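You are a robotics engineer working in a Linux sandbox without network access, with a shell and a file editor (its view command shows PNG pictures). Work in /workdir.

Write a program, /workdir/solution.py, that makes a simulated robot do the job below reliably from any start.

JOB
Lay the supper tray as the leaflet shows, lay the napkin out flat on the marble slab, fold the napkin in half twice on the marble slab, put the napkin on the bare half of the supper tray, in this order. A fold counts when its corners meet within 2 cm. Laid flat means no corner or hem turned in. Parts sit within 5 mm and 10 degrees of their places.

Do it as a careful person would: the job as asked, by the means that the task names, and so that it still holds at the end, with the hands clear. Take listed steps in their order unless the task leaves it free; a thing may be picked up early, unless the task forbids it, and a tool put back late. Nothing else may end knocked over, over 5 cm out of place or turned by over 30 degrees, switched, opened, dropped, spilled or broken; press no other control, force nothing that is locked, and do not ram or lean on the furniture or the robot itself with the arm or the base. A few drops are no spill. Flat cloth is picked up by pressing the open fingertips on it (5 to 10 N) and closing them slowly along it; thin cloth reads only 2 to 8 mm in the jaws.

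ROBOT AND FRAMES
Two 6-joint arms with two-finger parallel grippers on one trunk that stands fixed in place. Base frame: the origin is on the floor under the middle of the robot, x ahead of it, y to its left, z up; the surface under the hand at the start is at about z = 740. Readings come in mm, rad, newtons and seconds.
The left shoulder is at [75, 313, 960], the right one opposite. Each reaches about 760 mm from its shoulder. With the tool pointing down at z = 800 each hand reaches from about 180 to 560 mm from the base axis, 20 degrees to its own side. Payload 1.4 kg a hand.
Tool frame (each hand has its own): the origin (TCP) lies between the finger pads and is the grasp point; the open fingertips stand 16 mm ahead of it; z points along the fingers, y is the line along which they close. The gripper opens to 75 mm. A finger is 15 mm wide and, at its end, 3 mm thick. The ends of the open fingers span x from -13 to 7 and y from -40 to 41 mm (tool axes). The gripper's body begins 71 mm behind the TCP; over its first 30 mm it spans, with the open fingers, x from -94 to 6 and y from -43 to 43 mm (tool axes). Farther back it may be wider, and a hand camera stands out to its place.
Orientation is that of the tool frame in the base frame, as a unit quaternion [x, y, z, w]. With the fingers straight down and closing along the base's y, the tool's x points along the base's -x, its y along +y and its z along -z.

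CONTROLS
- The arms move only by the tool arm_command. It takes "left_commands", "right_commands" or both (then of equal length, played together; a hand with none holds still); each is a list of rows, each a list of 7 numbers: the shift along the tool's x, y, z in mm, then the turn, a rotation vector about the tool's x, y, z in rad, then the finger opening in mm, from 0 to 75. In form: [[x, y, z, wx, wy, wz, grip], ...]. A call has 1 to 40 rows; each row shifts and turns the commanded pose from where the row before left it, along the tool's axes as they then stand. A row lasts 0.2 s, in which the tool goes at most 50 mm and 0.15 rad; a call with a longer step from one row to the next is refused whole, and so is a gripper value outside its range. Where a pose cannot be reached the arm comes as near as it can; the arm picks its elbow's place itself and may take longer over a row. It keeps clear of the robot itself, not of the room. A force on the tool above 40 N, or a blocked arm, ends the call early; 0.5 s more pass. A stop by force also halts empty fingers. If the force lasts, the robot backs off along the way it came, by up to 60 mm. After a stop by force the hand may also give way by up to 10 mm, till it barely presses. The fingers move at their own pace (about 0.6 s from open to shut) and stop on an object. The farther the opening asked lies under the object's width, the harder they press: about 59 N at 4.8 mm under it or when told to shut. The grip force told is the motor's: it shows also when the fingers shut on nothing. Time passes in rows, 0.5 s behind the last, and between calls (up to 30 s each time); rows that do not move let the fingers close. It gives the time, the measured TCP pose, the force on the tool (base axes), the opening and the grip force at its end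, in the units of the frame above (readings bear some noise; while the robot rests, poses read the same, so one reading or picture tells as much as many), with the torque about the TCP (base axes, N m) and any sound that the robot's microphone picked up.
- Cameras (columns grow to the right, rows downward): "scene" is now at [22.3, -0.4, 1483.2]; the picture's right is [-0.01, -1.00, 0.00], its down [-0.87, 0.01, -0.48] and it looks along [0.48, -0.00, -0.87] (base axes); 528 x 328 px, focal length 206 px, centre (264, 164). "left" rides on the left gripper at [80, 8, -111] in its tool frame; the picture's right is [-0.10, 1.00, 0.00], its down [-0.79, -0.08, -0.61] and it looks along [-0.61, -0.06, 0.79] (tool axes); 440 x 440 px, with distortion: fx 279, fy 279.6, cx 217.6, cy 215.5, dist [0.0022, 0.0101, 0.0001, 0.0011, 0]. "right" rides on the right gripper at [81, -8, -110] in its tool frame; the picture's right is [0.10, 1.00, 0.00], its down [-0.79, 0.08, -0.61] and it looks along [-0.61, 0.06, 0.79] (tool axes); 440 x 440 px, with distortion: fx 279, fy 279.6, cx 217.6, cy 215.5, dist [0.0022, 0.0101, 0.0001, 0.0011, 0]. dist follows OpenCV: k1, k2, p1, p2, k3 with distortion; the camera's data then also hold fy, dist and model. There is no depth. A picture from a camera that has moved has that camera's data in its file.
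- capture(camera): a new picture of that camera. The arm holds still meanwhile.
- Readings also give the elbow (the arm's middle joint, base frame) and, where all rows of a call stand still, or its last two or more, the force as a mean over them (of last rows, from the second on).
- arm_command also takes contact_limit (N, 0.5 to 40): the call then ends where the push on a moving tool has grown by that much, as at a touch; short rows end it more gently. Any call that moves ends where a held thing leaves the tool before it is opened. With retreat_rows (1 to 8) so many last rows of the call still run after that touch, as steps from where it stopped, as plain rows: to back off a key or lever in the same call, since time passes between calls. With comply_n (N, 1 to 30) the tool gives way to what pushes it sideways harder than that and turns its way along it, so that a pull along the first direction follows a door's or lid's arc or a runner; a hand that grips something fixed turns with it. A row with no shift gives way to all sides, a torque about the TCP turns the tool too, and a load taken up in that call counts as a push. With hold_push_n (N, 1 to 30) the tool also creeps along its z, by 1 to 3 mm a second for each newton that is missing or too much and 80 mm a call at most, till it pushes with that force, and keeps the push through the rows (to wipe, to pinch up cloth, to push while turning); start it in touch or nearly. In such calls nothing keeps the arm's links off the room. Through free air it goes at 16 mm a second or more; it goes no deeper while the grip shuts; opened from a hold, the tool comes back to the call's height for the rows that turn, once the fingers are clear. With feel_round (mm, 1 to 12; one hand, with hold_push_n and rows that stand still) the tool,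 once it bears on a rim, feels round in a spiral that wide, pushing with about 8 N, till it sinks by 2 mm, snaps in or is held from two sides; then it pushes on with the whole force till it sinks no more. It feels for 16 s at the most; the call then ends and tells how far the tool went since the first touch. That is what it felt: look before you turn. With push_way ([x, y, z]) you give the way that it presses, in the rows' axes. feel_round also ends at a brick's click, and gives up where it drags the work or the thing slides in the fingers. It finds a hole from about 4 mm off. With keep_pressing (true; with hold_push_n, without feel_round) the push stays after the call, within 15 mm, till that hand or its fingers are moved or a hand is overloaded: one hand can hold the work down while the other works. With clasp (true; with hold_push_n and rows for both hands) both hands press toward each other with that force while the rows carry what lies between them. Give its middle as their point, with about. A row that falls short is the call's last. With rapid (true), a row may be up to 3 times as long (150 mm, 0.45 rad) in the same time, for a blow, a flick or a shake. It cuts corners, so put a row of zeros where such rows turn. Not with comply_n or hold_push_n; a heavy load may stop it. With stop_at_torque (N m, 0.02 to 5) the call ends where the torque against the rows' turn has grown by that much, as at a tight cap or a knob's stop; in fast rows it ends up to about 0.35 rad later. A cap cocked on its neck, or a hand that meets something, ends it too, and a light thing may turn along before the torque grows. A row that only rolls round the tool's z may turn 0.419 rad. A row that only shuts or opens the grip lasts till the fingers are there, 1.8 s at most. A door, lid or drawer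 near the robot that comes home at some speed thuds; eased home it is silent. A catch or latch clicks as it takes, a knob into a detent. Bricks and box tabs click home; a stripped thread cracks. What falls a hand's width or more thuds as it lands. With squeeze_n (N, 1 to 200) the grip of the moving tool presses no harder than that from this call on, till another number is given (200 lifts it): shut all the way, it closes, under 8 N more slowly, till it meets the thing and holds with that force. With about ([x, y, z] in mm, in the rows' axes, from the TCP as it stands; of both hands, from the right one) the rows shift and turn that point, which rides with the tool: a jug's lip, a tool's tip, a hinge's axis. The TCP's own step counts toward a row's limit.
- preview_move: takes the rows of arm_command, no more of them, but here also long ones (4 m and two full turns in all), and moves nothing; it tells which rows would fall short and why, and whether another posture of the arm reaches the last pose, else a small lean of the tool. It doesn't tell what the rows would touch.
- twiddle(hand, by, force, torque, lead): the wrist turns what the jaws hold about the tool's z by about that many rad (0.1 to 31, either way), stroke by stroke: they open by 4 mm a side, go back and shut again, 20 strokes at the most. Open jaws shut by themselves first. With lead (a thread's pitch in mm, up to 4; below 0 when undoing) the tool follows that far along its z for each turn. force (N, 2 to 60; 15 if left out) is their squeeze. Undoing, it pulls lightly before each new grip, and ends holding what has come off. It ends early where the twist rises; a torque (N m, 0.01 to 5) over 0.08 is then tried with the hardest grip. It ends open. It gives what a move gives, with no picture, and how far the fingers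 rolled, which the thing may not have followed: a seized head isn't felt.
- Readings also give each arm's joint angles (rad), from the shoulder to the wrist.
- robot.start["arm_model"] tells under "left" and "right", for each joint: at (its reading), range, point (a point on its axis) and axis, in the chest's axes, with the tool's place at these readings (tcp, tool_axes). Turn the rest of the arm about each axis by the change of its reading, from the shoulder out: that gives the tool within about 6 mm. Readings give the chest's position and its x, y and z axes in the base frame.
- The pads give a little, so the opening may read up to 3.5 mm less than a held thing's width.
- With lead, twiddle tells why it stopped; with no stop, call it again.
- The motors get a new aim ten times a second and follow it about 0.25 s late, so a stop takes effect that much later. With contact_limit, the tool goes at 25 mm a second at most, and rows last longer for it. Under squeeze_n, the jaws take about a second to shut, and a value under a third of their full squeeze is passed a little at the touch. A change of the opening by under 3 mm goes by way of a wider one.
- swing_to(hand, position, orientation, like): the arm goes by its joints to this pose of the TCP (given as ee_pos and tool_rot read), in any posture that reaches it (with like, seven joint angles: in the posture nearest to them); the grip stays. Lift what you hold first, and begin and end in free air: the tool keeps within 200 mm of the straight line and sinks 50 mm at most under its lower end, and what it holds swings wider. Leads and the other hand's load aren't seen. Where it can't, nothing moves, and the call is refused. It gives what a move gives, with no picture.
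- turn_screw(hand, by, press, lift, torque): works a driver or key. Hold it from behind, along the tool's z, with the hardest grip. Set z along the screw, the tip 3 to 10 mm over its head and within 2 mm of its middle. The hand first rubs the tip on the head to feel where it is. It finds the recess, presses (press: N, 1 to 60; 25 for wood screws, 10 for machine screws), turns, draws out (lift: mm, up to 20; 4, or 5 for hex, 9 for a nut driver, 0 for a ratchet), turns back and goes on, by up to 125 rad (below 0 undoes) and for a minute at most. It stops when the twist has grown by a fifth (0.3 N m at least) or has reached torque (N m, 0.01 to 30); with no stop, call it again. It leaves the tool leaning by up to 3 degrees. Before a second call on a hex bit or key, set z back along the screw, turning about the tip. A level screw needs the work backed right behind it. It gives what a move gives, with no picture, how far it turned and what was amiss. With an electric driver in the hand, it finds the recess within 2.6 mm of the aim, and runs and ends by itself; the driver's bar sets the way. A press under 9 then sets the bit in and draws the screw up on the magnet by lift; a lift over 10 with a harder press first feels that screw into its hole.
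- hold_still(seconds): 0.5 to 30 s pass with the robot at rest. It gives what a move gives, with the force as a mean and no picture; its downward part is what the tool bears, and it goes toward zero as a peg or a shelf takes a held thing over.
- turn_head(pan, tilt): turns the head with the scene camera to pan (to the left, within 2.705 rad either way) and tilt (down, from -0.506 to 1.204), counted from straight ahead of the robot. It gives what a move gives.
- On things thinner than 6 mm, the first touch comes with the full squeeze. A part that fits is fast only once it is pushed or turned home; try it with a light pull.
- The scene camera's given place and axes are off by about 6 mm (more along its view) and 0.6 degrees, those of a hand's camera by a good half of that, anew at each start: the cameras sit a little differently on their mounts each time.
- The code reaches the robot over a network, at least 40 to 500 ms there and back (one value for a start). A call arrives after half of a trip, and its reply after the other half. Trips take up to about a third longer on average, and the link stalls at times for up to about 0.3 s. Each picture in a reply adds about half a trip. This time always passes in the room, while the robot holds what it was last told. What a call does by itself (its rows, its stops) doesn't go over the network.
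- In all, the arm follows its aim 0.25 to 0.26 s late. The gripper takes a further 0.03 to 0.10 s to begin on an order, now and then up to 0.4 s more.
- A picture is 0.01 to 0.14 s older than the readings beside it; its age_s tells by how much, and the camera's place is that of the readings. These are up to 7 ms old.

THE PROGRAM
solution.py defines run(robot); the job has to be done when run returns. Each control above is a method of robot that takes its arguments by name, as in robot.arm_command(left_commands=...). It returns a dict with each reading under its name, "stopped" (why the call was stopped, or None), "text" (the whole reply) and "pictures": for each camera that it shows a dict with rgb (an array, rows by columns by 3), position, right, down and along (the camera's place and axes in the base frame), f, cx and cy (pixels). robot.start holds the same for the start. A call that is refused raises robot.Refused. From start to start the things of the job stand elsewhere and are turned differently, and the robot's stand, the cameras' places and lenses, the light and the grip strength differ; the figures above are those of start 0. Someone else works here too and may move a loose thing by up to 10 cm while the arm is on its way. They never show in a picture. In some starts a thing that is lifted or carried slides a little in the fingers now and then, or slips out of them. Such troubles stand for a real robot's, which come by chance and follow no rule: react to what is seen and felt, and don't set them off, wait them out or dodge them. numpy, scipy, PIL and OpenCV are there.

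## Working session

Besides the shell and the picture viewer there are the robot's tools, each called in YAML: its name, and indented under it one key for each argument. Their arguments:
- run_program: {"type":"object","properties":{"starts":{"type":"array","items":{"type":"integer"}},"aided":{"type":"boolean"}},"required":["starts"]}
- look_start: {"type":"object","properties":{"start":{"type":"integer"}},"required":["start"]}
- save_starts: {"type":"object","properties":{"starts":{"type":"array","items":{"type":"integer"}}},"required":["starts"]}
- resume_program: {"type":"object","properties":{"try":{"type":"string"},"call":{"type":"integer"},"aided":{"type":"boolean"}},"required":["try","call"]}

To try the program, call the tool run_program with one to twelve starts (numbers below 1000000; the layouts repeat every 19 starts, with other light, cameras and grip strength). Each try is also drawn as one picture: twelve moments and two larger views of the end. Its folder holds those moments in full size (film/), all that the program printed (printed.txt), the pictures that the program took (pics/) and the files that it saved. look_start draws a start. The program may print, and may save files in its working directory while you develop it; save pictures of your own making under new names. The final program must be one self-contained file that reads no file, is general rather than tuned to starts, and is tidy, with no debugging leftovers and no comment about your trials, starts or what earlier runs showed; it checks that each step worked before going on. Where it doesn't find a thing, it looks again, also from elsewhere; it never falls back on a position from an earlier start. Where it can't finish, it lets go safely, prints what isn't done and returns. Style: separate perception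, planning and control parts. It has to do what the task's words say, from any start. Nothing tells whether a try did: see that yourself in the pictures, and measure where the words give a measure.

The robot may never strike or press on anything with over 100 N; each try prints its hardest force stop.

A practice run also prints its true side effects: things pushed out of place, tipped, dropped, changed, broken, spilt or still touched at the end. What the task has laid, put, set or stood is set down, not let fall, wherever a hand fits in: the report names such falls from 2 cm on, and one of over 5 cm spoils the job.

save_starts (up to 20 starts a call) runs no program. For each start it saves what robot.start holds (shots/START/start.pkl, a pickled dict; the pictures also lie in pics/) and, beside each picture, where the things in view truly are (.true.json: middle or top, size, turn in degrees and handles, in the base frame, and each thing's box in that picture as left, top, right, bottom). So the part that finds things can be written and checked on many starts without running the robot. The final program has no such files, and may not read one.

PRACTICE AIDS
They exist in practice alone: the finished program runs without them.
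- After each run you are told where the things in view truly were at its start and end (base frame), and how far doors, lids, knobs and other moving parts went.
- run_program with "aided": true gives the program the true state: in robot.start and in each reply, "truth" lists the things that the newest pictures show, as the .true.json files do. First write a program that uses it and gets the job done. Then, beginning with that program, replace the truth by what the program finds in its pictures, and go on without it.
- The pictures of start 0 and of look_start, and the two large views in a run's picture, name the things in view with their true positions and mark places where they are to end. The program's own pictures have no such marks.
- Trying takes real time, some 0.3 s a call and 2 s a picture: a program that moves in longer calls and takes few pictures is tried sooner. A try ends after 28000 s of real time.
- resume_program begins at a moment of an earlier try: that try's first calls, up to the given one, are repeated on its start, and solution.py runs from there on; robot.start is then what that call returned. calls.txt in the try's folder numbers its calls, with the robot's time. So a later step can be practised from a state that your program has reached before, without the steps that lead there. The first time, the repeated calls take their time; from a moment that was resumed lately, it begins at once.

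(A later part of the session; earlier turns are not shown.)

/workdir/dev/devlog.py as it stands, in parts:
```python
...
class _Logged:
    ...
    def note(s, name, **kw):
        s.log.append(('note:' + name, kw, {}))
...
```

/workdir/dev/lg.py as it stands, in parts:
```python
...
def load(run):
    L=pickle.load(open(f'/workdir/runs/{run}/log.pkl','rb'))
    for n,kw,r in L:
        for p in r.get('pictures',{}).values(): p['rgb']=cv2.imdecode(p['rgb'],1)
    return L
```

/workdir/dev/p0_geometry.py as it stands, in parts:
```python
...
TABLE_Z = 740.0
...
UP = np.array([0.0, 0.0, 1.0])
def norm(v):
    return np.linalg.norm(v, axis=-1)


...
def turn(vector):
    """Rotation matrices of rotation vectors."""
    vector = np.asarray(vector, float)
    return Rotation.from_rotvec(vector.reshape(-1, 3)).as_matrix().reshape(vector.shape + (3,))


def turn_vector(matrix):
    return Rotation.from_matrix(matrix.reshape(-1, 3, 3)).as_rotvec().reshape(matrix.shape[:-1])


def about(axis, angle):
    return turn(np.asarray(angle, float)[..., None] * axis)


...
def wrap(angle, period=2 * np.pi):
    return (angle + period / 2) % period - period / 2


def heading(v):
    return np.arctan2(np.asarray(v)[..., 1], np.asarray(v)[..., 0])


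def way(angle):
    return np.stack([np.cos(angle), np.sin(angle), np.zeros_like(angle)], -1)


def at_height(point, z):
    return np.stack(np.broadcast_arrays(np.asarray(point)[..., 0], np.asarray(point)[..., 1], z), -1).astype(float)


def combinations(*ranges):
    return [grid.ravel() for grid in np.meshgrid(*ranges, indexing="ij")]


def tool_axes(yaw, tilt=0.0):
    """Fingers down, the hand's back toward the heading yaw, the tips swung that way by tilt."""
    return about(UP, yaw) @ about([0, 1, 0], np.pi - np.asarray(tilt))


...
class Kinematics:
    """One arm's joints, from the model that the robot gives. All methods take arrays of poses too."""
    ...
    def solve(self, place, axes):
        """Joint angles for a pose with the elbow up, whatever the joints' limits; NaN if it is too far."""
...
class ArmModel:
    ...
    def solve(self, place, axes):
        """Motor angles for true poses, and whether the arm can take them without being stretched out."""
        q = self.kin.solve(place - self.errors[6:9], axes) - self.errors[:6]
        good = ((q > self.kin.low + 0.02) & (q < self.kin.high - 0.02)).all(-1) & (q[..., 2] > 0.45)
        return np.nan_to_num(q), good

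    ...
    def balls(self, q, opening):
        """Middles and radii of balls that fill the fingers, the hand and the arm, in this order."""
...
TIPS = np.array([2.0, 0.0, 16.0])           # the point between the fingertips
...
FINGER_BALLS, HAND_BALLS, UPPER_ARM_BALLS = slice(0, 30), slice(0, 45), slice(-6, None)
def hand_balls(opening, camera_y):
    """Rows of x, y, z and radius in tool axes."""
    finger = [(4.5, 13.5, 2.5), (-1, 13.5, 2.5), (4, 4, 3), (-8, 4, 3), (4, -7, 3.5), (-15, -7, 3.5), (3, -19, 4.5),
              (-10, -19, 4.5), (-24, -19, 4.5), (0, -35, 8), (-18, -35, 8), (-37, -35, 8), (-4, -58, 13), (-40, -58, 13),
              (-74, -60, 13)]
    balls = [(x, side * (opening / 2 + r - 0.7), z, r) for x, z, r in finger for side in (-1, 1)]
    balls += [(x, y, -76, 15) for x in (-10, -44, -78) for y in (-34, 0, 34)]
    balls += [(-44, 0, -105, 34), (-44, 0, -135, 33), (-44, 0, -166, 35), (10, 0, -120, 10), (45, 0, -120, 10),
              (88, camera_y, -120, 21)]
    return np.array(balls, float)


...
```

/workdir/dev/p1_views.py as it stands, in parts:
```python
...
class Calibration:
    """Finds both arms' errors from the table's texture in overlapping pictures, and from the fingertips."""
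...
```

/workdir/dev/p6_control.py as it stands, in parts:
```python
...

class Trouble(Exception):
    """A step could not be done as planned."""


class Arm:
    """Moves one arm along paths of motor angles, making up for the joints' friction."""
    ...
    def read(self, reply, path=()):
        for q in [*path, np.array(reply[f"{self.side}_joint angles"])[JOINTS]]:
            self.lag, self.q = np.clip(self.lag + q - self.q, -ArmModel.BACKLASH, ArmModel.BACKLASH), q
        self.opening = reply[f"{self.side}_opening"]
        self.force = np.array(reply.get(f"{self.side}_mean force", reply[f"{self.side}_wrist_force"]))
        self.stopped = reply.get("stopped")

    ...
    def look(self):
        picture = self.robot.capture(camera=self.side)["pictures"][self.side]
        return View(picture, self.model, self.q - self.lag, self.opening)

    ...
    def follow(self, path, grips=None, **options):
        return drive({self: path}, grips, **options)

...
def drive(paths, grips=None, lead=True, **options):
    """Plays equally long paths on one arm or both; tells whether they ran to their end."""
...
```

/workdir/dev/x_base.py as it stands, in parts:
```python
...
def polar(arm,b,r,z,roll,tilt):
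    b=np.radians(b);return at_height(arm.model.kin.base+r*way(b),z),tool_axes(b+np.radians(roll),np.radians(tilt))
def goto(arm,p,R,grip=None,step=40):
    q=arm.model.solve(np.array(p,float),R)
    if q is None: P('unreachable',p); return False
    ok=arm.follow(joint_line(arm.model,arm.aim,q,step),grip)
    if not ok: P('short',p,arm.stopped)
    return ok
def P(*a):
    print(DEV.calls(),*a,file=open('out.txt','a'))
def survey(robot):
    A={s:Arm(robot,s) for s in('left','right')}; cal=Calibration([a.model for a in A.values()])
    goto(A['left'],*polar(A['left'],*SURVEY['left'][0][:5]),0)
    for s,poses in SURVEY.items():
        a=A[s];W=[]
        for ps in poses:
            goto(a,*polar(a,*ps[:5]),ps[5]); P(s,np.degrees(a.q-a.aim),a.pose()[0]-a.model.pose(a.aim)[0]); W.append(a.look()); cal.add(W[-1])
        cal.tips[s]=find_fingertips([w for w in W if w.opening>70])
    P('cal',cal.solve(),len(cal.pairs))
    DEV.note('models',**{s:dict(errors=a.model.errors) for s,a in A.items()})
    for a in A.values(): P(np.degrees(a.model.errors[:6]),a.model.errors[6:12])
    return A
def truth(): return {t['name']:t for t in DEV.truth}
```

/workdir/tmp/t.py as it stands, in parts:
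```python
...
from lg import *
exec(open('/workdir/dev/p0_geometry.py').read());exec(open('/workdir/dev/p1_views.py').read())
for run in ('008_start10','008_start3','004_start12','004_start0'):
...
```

View /workdir/tmp/a.png

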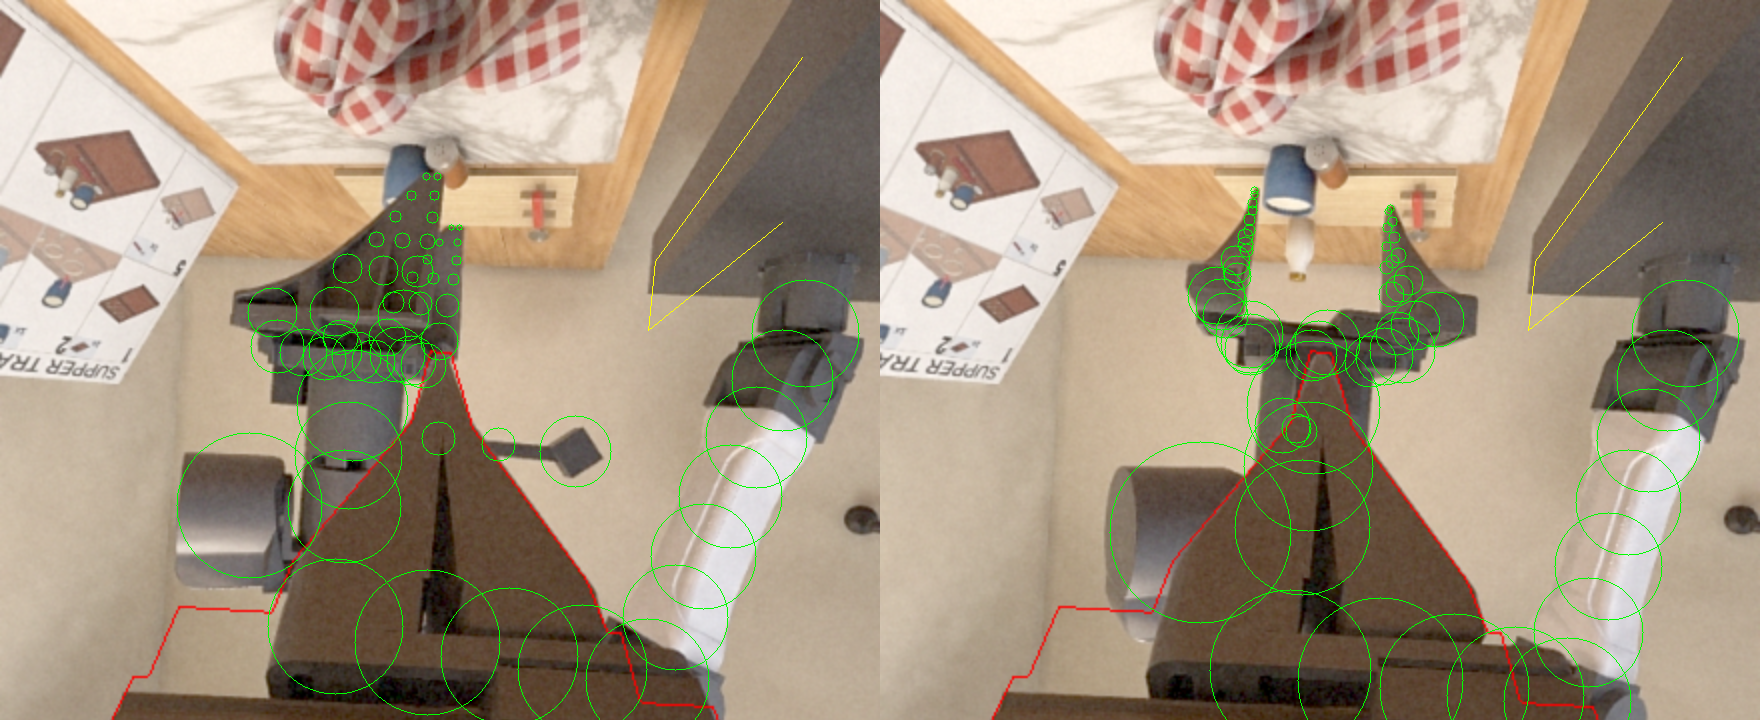

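```bash
cd /workdir && python3 - <<'E'
s=open('dev/p0_geometry.py').read()
s=s.replace("(-4, -58, 13), (-40, -58, 13),\n              (-74, -60, 13)]","(-4, -59, 14), (-40, -59, 14),\n              (-78, -61, 14)]")
s=s.replace("& (q[..., 2] > 0.45)","& (np.abs(q[..., 2] - 1.39) < 0.94)").replace("without being stretched out","neither stretched out nor folded up")
s+='''

class Box:
    def __init__(self, middle, half, axes=np.eye(3)):
        self.middle, self.half, self.axes = np.asarray(middle, float), np.asarray(half, float), axes

    def distance(self, points):
        beyond = np.abs((points - self.middle) @ self.axes) - self.half
        return norm(np.maximum(beyond, 0)) + np.minimum(beyond.max(-1), 0)


class Cylinder:
    def __init__(self, foot, axis, length, radius):
        self.middle, self.axis, self.half = foot + axis * length / 2, axis, np.array([length / 2, radius])

    def distance(self, points):
        along = (points - self.middle) @ self.axis
        beyond = np.stack([np.abs(along), norm(points - self.middle - along[..., None] * self.axis)], -1) - self.half
        return norm(np.maximum(beyond, 0)) + np.minimum(beyond.max(-1), 0)


class Balls:
    def __init__(self, middles, radii):
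        self.middles, self.radii = middles, radii

    def distance(self, points):
        squares = (points ** 2).sum(-1)[..., None] - 2 * points @ self.middles.T + (self.middles ** 2).sum(-1)
        return (np.sqrt(np.abs(squares)) - self.radii).min(-1)
'''
open('dev/p0_geometry.py','w').write(s)
E
cat > dev/p4_planning.py <<'E'


# ======================================================================================
# Planning: paths
# ======================================================================================

class Trouble(Exception):
    """A step could not be done as planned."""


PLATFORM = Box([0, 0, 818], [158, 488, 42])     # the robot's own deck, with a margin
ARM_GAP = 20.0                                  # the robot keeps its links this far apart


def clearance(middles, radii, solids):
    """Least distance from each set of balls to any of the solids."""
    return np.min([(solid.distance(middles) - radii).min(-1) for solid in solids] + [np.full(middles.shape[:-2], 99.0)], 0)


def gap_between(first, first_radii, second, second_radii):
    return (norm(first[..., :, None, :] - second[..., None, :, :]) - first_radii[:, None] - second_radii).min((-1, -2))


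def arm_clearance(model, q, opening, solids):
    """Room around the arm; only the fingers may come down to the table."""
    middles, radii = model.balls(q, opening)
    rest, hand = slice(FINGER_BALLS.stop - 6, None), slice(FINGER_BALLS.stop - 6, HAND_BALLS.stop)
    own = gap_between(middles[..., hand, :], radii[hand], middles[..., UPPER_ARM_BALLS, :], radii[UPPER_ARM_BALLS])
    table = (middles[..., rest, 2] - radii[rest]).min(-1) - TABLE_Z
    return np.minimum(np.minimum(own - ARM_GAP + 5, table), clearance(middles, radii, [PLATFORM, *solids]))


def arm_solid(model, q, opening):
    middles, radii = model.balls(q, opening)
    return Balls(middles, radii + ARM_GAP - 5)


def pose_line(start, end, step):
    """Poses along a straight line; the steps are measured at the fingertips."""
    tips = [place + axes @ TIPS for place, axes in (start, end)]
    spin = turn_vector(start[1].T @ end[1])
    count = int(max(norm(tips[1] - tips[0]), 150 * norm(spin)) / step) + 1
    share = np.arange(1, count + 1)[:, None] / count
    axes = start[1] @ turn(spin * share)
    return tips[0] + (tips[1] - tips[0]) * share - axes @ TIPS, axes


def straight_path(model, q, poses, step):
    path = [q]
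    for pose in poses:
        more, good = model.solve(*pose_line(model.pose(path[-1]), pose, step))
        if not good[-1] or good.mean() < 0.6:
            raise Trouble("a straight move is out of reach")
        path += list(more[good])
    return path[1:]


def joint_path(model, stops, step):
    path = []
    for start, end in zip(stops, stops[1:]):
        places, axes = model.pose(np.linspace(start, end, 6))
        spins = turn_vector(np.swapaxes(axes[:-1], 1, 2) @ axes[1:])
        length = 5 * max(norm(np.diff(places, axis=0)).max(), 330 * norm(spins).max())
        path += list(np.linspace(start, end, int(length / step) + 2)[1:])
    return np.array(path)


def free_path(model, start, end, room, step, margin=12.0):
    """A path that keeps the margin, by way of higher poses if need be. room(q) gives the clearance."""
    def raised(q):
        place, axes = model.pose(q)
        inward = -way(model.kin.bearing(place))
        found, good = model.solve(place + [up * UP + back * inward for up in (40, 90, 150) for back in (0, 70)], axes)
        return [[]] + [[item] for item in found[good]]

    def high(share, radius):
        yaw = np.interp(share, [0, 1], model.kin.bearing(model.pose(np.array([start, end]))[0]))
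        return [model.solve(at_height(model.kin.base + radius * way(yaw), 980), tool_axes(yaw, 0.1))[0]]

    middles = [[]] + [high(share, radius) for share in (0.5, 0, 1) for radius in (270, 380)]
    routes = [[start, *first, *middle, *last, end] for first in raised(start) for middle in middles for last in raised(end)]
    routes.sort(key=lambda route: np.abs(np.diff(route, axis=0) * [1.3, 1.3, 1, 1, 1, 1]).max(1).sum() + 0.05 * len(route))
    ends, limits = model.pose(np.array([start, end]))[0], room(np.array([start, end])) - 1.5
    for route in routes:
        path = joint_path(model, route, 20)
        needed = (limits + 0.1 * norm(model.pose(path)[0][:, None] - ends)).min(1)
        if (room(path) >= np.minimum(margin, needed)).all():
            return list(joint_path(model, route, step))
    raise Trouble("no free path")
E
cat > dev/p5_clothplan.py <<'E'


# ======================================================================================
# Planning: hands on the cloth
# ======================================================================================

PINCH_OPENING = 36.0
PINCH_HOVER = 75.0


def pinch_options(model, point, solids, back=None, weight=1.0):
    """Costs and motor angles (hovering, touching) of the ways to pinch a point, best first.

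    back is the wanted heading of the pleat that the fingers raise."""
    yaw, tilt = combinations(np.radians(np.arange(-180, 180, 7.5)), np.radians(np.arange(-21, 50, 7.0)))
    axes = tool_axes(yaw, tilt)[:, None]
    q, good = model.solve(point + np.outer([PINCH_HOVER, 0, -14], UP) - axes @ TIPS, axes)
    cost = np.abs(tilt) + 0.15 * q[:, 1, 5] ** 2 + (0 if back is None else weight * np.abs(wrap(yaw - back, np.pi)))
    q, cost = q[good.all(1), :2], cost[good.all(1)]
    cost = cost + np.where(arm_clearance(model, q, PINCH_OPENING, solids).min(1) > 5, 0, np.inf)
    order = np.argsort(cost)[:np.isfinite(cost).sum()]
    return cost[order], q[order]


def best_together(models, options, count=1):
    """The cheapest choices (cost, index for each arm) among the arms' options that keep the arms apart."""
    if len(models) == 1:
        return [(cost, index) for index, cost in enumerate(options[0][0][:count])]
    coarse = np.r_[0, 1, 24:30, 30:39:2, 39:42, 44:51]
    (first, radii), (second, _) = [model.balls(q[:120], PINCH_OPENING) for model, (_, q) in zip(models, options)]
    costs = options[0][0][:120, None] + options[1][0][:120]
    order, found = np.argsort(costs, axis=None), []
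    for start in range(0, len(order), 300):
        a, b = np.unravel_index(order[start:start + 300], costs.shape)
        gaps = gap_between(first[a][..., coarse, :], radii[coarse], second[b][..., coarse, :], radii[coarse]).min(1)
        found += [(costs[i, j], i, j) for i, j in zip(a[gaps > ARM_GAP + 4], b[gaps > ARM_GAP + 4])]
        if len(found) >= count:
            break
    return found[:count]


def plan_pinches(models, points, backs, solids, weight=1.0):
    options = [pinch_options(model, point, solids, back, weight) for model, point, back in zip(models, points, backs)]
    found = best_together(models, options)
    if not found:
        raise Trouble("the napkin can't be reached there")
    return [q[index] for (_, q), index in zip(options, found[0][1:])]


def plan_carry(models, starts, stations, solids, step):
    """Paths that take the fingertips through stations (a point and a wanted yaw for each hand), leaning as needed."""
    twist, lean, aside = combinations(np.radians(np.arange(-90, 91, 10.0)), np.radians(np.arange(-14, 78, 7.0)),
                                      np.radians([-20.0, 0, 20]))
    paths = [[q] for q in starts]
    for station in stations:
        options = []
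        for model, path, (point, yaw) in zip(models, paths, station):
            place, before = model.pose(path[-1])
            bearing = model.kin.bearing(point)
            axes = about(way(bearing), aside) @ about(way(bearing - np.pi / 2), lean) @ tool_axes(yaw + twist)
            spin = turn_vector(before.T @ axes)
            share = np.array([[1 / 3], [2 / 3], [1.0]])
            axes = before @ turn(spin[:, None] * share)
            tips = place + before @ TIPS
            q, good = model.solve(tips + (point - tips) * share - axes @ TIPS, axes)
            cost = np.abs(twist) + 0.6 * np.hypot(lean, aside) + 0.3 * norm(spin) + 2 * np.maximum(0.75 - q[:, -1, 2], 0)
            q, cost = q[good.all(1)], cost[good.all(1)]
            cost = cost + np.where(arm_clearance(model, q, PINCH_OPENING, solids).min(1) > 4, 0, np.inf)
            order = np.argsort(cost)[:np.isfinite(cost).sum()]
            options.append((cost[order], q[order]))
        found = best_together(models, options)
        if not found:
            raise Trouble("the napkin can't be carried that way")
        ends = [q[index, -1] for (_, q), index in zip(options, found[0][1:])]
        lines = [np.array([path[-1], *straight_path(model, path[-1], [model.pose(end)], step)])
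                 for model, path, end in zip(models, paths, ends)]
        shares = np.linspace(0, 1, max(map(len, lines)))[1:]
        for path, line in zip(paths, lines):
            path += list(np.array([np.interp(shares, np.linspace(0, 1, len(line)), joint) for joint in line.T]).T)
    return [path[1:] for path in paths]
E
python3 - <<'E'
s=open('/workdir/dev/p6_control.py').read()
s=s.replace('''class Trouble(Exception):
    """A step could not be done as planned."""


''','')
open('/workdir/dev/p6_control.py','w').write(s)
s=open('/workdir/dev/x_base.py').read()
s="\nARMS={};SOL=[]\n"+s[s.index("SURVEY="):]
a=s.index("def goto");b=s.index("def P(")
s=s[:a]+'''def travel(arm,q,grip=None,step=40):
    sol=SOL+[arm_solid(o.model,o.q,o.opening) for o in ARMS.values() if o is not arm]+[Box([400,0,740],[900,1500,55])]
    ok=arm.follow(free_path(arm.model,arm.aim,q,lambda q:arm_clearance(arm.model,q,arm.grip,sol),step),grip)
    if not ok: P('short',arm.side,arm.stopped)
    return ok
def goto(arm,p,R,grip=None,step=40):
    q,g=arm.model.solve(np.array(p,float),R)
    if not g: P('unreachable',p); return False
    return travel(arm,q,grip,step)
'''+s[b:]
s=s.replace("; cal=Calibration","; ARMS.update(A); cal=Calibration").replace("P(s,np.degrees(a.q-a.aim),a.pose()[0]-a.model.pose(a.aim)[0]); ","")
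open('/workdir/dev/x_base.py','w').write(s)
E
cat > dev/x_clothlib.py <<'E'

def tips(a):
    p,R=a.model.pose(a.aim);return p+R@TIPS
def yaw_of(a):
    return heading(a.model.pose(a.aim)[1][:,1])-np.pi/2
def shift(arms,d,step):
    paths={}
    for a in arms:
        p,R=a.model.pose(a.aim);paths[a]=straight_path(a.model,a.aim,[(p+d,R)],step)
    return drive(paths)
def pinch(arms,pts,backs,opening=36,depth=9,weight=1.):
    qs=plan_pinches([a.model for a in arms],pts,backs,SOL,weight)
    for a,q in zip(arms,qs): travel(a,q[0],opening)
    shift(arms,-UP*(PINCH_HOVER-15),25);shift(arms,-UP*(15+depth),8)
    for a,p in zip(arms,pts): pp,RR=a.pose();P('pressed',a.side,'yaw',np.degrees(yaw_of(a)).round(),'tilt',np.degrees(np.arcsin(-RR[2,0])).round(),pp+RR@TIPS-p,a.force)
    drive({a:[a.aim]*9 for a in arms},np.linspace(opening,0,8)[1:],lead=False);P('shut',[a.opening for a in arms])
def carry(arms,stations,step):
    paths=plan_carry([a.model for a in arms],[a.aim for a in arms],stations,SOL,step)
    ok=drive(dict(zip(arms,paths)));P('carried',ok,[a.opening for a in arms],np.array([(a.pose()[0]-a.model.pose(a.aim)[0]) for a in arms]).ravel())
def release(arms,op=30):
    drive({a:[a.aim]*3 for a in arms},[op/3,op*2/3,op],lead=False)
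    carry(arms,[[(tips(a)+UP*h,yaw_of(a)) for a in arms] for h in (30,80)],20)
def overview(a,slab):
    goto(a,[max(285,slab[0]-100),slab[1]-40,1010],tool_axes(0,0),0);v=a.look();n=truth()['napkin'];P('nap',(np.array(n['own_corners'])-slab).ravel(),{k:v for k,v in n.items() if 'corn' not in k and k not in('name','centre')})
    DEV.note('view',place=v.place,axes=v.axes)
    return np.array(n['own_corners'])
E
cat > dev/x_cloth.py <<'E'

def run(robot):
    T=truth(); A=survey(robot); L,R=A['left'],A['right']
    tray=np.array(T['supper tray']['centre']); slab=at_height(tray+[15,330,0],740)
    SOL.extend([Box(tray,[170,115,12]),Box(tray+[125,0,30],[35,105,48]),Box(slab+[285,0,130],[5,330,150],about([0,1,0],.47))])
    mid=at_height([max(slab[0]-40,350),slab[1]-35],740)
    def park(): goto(R,*polar(R,10,280,980,0,0))
    def two(C,ins):
        u=heading(C[3]-C[2])-np.pi/2
        pinch([L,R],[at_height(C[3]+ins*way(u-np.pi/4),740),at_height(C[2]+ins*way(u+np.pi/4),740)],[u-np.pi/4,u+np.pi/4],weight=.5)
        return [yaw_of(a)-u for a in(L,R)]
    def both(pts,half):
        return [[(mid+[x,s*half,z],y) for s,y in zip((1,-1),Y)] for x,z in pts]
    C=overview(L,slab)
    for it in range(2):
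        Y=two(C,[8,20][it])
        carry([L,R],[[(tips(a)+UP*50,yaw_of(a)) for a in (L,R)]]+both([(-60,130),(20,280),(140,290)],116),25);robot.capture(camera='scene')
        carry([L,R],both([(110,240),(0,115),(-95,25),(-121,8)],116),18)
        release([L,R]);park();C=overview(L,slab)
    Y=two(C,20)
    far=C[:2,0].mean()-mid[0]-14;mid[1]=C[:2,1].mean()
    carry([L,R],both([(-105,35),(-55,90),(0,110),(60,85),(far-10,35),(far,12)],119),15);robot.capture(camera='scene')
    release([L,R]);park();C=overview(L,slab)
    p=at_height((C[0]+C[3])/2+[-55,-14,0],740);g=at_height((C[1]+C[2])/2+[-55,14,0],740)
    pinch([L],[p],[np.pi/2 if slab[1]>250 else 0],44,12);y=yaw_of(L)
    carry([L],[[(p+(g-p)*t+[0,0,z],y)] for t,z in((.06,35),(.25,90),(.5,110))],15);robot.capture(camera='scene');L.look()
    carry([L],[[(p+(g-p)*t+[0,0,z],y)] for t,z in((.75,85),(.95,40),(1,15))],15)
    release([L]);C=overview(L,slab)
E
cat > b.sh <<'E'
cd /workdir/dev; cat p0_geometry.py p1_views.py p4_planning.py p5_clothplan.py p6_control.py x_base.py "$@" devlog.py > ../solution.py; python3 -m py_compile ../solution.py; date
E
sh b.sh x_clothlib.py x_cloth.py
cat > dev/fake.py <<'E'
# kinematic stand-in for dry runs of the planning code
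import sys,pickle,json,glob,numpy as np,os
sys.path.insert(0,'/workdir');import solution as S
from scipy.spatial.transform import Rotation
class Fake:
    class Refused(Exception):pass
    def __init__(s,n):
        s.start=pickle.load(open(f'/workdir/shots/{n}/start.pkl','rb'))
        s.start['truth']=sum([json.load(open(f))['things'] for f in glob.glob(f'/workdir/shots/{n}/pics/*.true.json')],[])
        s.k={h:S.Kinematics(s.start,h) for h in('left','right')};s.p={h:s.k[h].pose(s.k[h].at) for h in s.k};s.r=dict(s.start);s.t=0
    def rep(s):
        for h in s.k: s.r[h+'_joint angles']=np.insert(s.k[h].solve(*s.p[h]),2,0)
        return dict(s.r,pictures={})
    def swing_to(s,hand,position,orientation,like=None): s.p[hand]=np.array(position),Rotation.from_quat(orientation).as_matrix();return s.rep()
    def arm_command(s,**kw):
        for h in s.k:
            for r in kw.get(h+'_commands',[]):
                p,R=s.p[h];s.p[h]=p+R@r[:3],R@S.turn(r[3:6]);s.r[h+'_opening']=r[6]
        return s.rep()
    def capture(s,camera): return s.start
    def hold_still(s,seconds): return s.rep()
S.Calibration.solve=lambda s:0;S.Calibration.add=lambda s,v:0
os.chdir('/workdir/tmp')
for n in sys.argv[1:]:
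    open('out.txt','w');S.run(Fake(int(n)));print(''.join(l for l in open('out.txt') if 'press' in l or 'unre' in l))
E
python3 dev/fake.py 3 8 10
```

```text
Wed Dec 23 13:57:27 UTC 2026
real time 3 cpu 3
0 unreachable [ 145.6  534.9 1010. ]
0 unreachable [ 272.2  -87.9 1000. ]
14 unreachable [ 145.6  534.9 1010. ]
20 unreachable [ 276.6  425.  1010. ]
25 unreachable [ 286.7  194.3 1010. ]
32 unreachable [np.float64(315.0), np.float64(290.0), 1010]
37 pressed left yaw -15.0 tilt -7.0 [ 0.5 -1.2 -8.6] [ 0.  -0.7 -0.2]
37 pressed right yaw 75.0 tilt 28.0 [ 2.2 -0.9 -8. ] [ 0.3 -0.1  0.7]
44 unreachable [np.float64(315.0), np.float64(290.0), 1010]
49 pressed left yaw -7.0 tilt 0.0 [ 0.2  0.4 -8.6] [ 0.  -0.7 -0.2]
49 pressed right yaw 75.0 tilt 35.0 [ 2.2 -0.9 -8. ] [ 0.3 -0.1  0.7]
56 unreachable [np.float64(315.0), np.float64(290.0), 1010]
61 pressed left yaw -7.0 tilt 0.0 [ 0.2  0.4 -8.6] [ 0.  -0.7 -0.2]
61 pressed right yaw 75.0 tilt 35.0 [ 2.2 -0.9 -8. ] [ 0.3 -0.1  0.7]
67 unreachable [np.float64(315.0), np.float64(290.0), 1010]
71 pressed left yaw -270.0 tilt -21.0 [  0.1  -0.3 -11.8] [ 0.  -0.7 -0.2]
78 unreachable [np.float64(315.0), np.float64(290.0), 1010]

Traceback (most recent call last):
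  File "/workdir/solution.py", line 833, in run
    try: _run(w)
         ~~~~^^^
  File "/workdir/solution.py", line 795, in run
    Y=two(C,[8,20][it])
  File "/workdir/solution.py", line 789, in two
    pinch([L,R],[at_height(C[3]+ins*way(u-np.pi/4),740),at_height(C[2]+ins*way(u+np.pi/4),740)],[u-np.pi/4,u+np.pi/4],weight=.5)
    ~~~~~^^^^^^^^^^^^^^^^^^^^^^^^^^^^^^^^^^^^^^^^^^^^^^^^^^^^^^^^^^^^^^^^^^^^^^^^^^^^^^^^^^^^^^^^^^^^^^^^^^^^^^^^^^^^^^^^^^^^^^^
  File "/workdir/solution.py", line 765, in pinch
    qs=plan_pinches([a.model for a in arms],pts,backs,SOL,weight)
  File "/workdir/solution.py", line 580, in plan_pinches
    raise Trouble("the napkin can't be reached there")
solution.Trouble: the napkin can't be reached there

real time 1 cpu 4
0 unreachable [ 145.4  534.8 1010. ]
0 unreachable [ 272.  -88. 1000.]
14 unreachable [ 145.4  534.8 1010. ]
20 unreachable [ 276.4  424.9 1010. ]
25 unreachable [ 286.5  194.2 1010. ]
32 unreachable [285, np.float64(90.0), 1010]

Traceback (most recent call last):
  File "/workdir/solution.py", line 833, in run
    try: _run(w)
         ~~~~^^^
  File "/workdir/solution.py", line 795, in run
    Y=two(C,[8,20][it])
  File "/workdir/solution.py", line 789, in two
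    pinch([L,R],[at_height(C[3]+ins*way(u-np.pi/4),740),at_height(C[2]+ins*way(u+np.pi/4),740)],[u-np.pi/4,u+np.pi/4],weight=.5)
    ~~~~~^^^^^^^^^^^^^^^^^^^^^^^^^^^^^^^^^^^^^^^^^^^^^^^^^^^^^^^^^^^^^^^^^^^^^^^^^^^^^^^^^^^^^^^^^^^^^^^^^^^^^^^^^^^^^^^^^^^^^^^
  File "/workdir/solution.py", line 765, in pinch
    qs=plan_pinches([a.model for a in arms],pts,backs,SOL,weight)
  File "/workdir/solution.py", line 580, in plan_pinches
    raise Trouble("the napkin can't be reached there")
solution.Trouble: the napkin can't be reached there

real time 1 cpu 4
0 unreachable [ 145.5  535.  1010. ]
0 unreachable [ 272.1  -87.8 1000. ]
14 unreachable [ 145.5  535.  1010. ]
20 unreachable [ 276.5  425.1 1010. ]
25 unreachable [ 286.6  194.4 1010. ]
32 unreachable [285, np.float64(190.0), 1010]
```

```bash
cd /workdir && ls -la . dev && ls -t runs | head -20
```

```text
.:
total 96
drwxr-xr-x  9 agent agent  4096 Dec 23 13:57 .
drwxr-xr-x 22 root  root   4096 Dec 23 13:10 ..
drwxr-xr-x  2 agent agent  4096 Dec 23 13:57 __pycache__
-rw-r--r--  1 agent agent   179 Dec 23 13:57 b.sh
drwxr-xr-x  2 agent agent  4096 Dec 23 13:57 dev
-rwxr-xr-x  1 agent agent   647 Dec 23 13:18 mont.py
drwxr-xr-x  2 agent agent  4096 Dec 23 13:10 pics
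drwxr-xr-x 14 agent agent  4096 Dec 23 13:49 runs
drwxr-xr-x 40 agent agent  4096 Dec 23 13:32 shots
-rw-r--r--  1 agent agent 41608 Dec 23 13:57 solution.py
drwxr-xr-x  3 agent agent  4096 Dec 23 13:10 start0
-rw-r--r--  1 agent agent   986 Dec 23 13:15 tab.py
drwxr-xr-x  2 agent agent  4096 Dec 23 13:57 tmp

dev:
total 112
drwxr-xr-x 2 agent agent  4096 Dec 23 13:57 .
drwxr-xr-x 9 agent agent  4096 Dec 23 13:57 ..
-rw-r--r-- 1 agent agent  4908 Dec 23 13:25 ba.py
-rw-r--r-- 1 agent agent  1297 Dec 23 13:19 devlog.py
-rw-r--r-- 1 agent agent  1392 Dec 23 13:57 fake.py
-rw-r--r-- 1 agent agent  2686 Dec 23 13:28 fit.py
-rw-r--r-- 1 agent agent  1324 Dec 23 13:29 fit2.py
-rw-r--r-- 1 agent agent  2378 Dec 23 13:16 kin0.py
-rw-r--r-- 1 agent agent   283 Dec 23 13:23 lg.py
-rw-r--r-- 1 agent agent   799 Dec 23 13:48 ov.py
-rw-r--r-- 1 agent agent 10868 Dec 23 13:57 p0_geometry.py
-rw-r--r-- 1 agent agent 10413 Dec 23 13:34 p1_views.py
-rw-r--r-- 1 agent agent  4167 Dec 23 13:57 p4_planning.py
-rw-r--r-- 1 agent agent  4436 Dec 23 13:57 p5_clothplan.py
-rw-r--r-- 1 agent agent  5347 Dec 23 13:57 p6_control.py
-rw-r--r-- 1 agent agent  1796 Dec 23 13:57 x_base.py
-rw-r--r-- 1 agent agent  2313 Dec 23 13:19 x_cal.py
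-rw-r--r-- 1 agent agent  1070 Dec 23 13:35 x_close.py
-rw-r--r-- 1 agent agent  1693 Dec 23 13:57 x_cloth.py
-rw-r--r-- 1 agent agent  1591 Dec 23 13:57 x_clothlib.py
008_start3
008_start10
007_start10
007_start14
006_start15
006_start11
004_start0
004_start6
004_start11
004_start12
003_start0
002_start1
```

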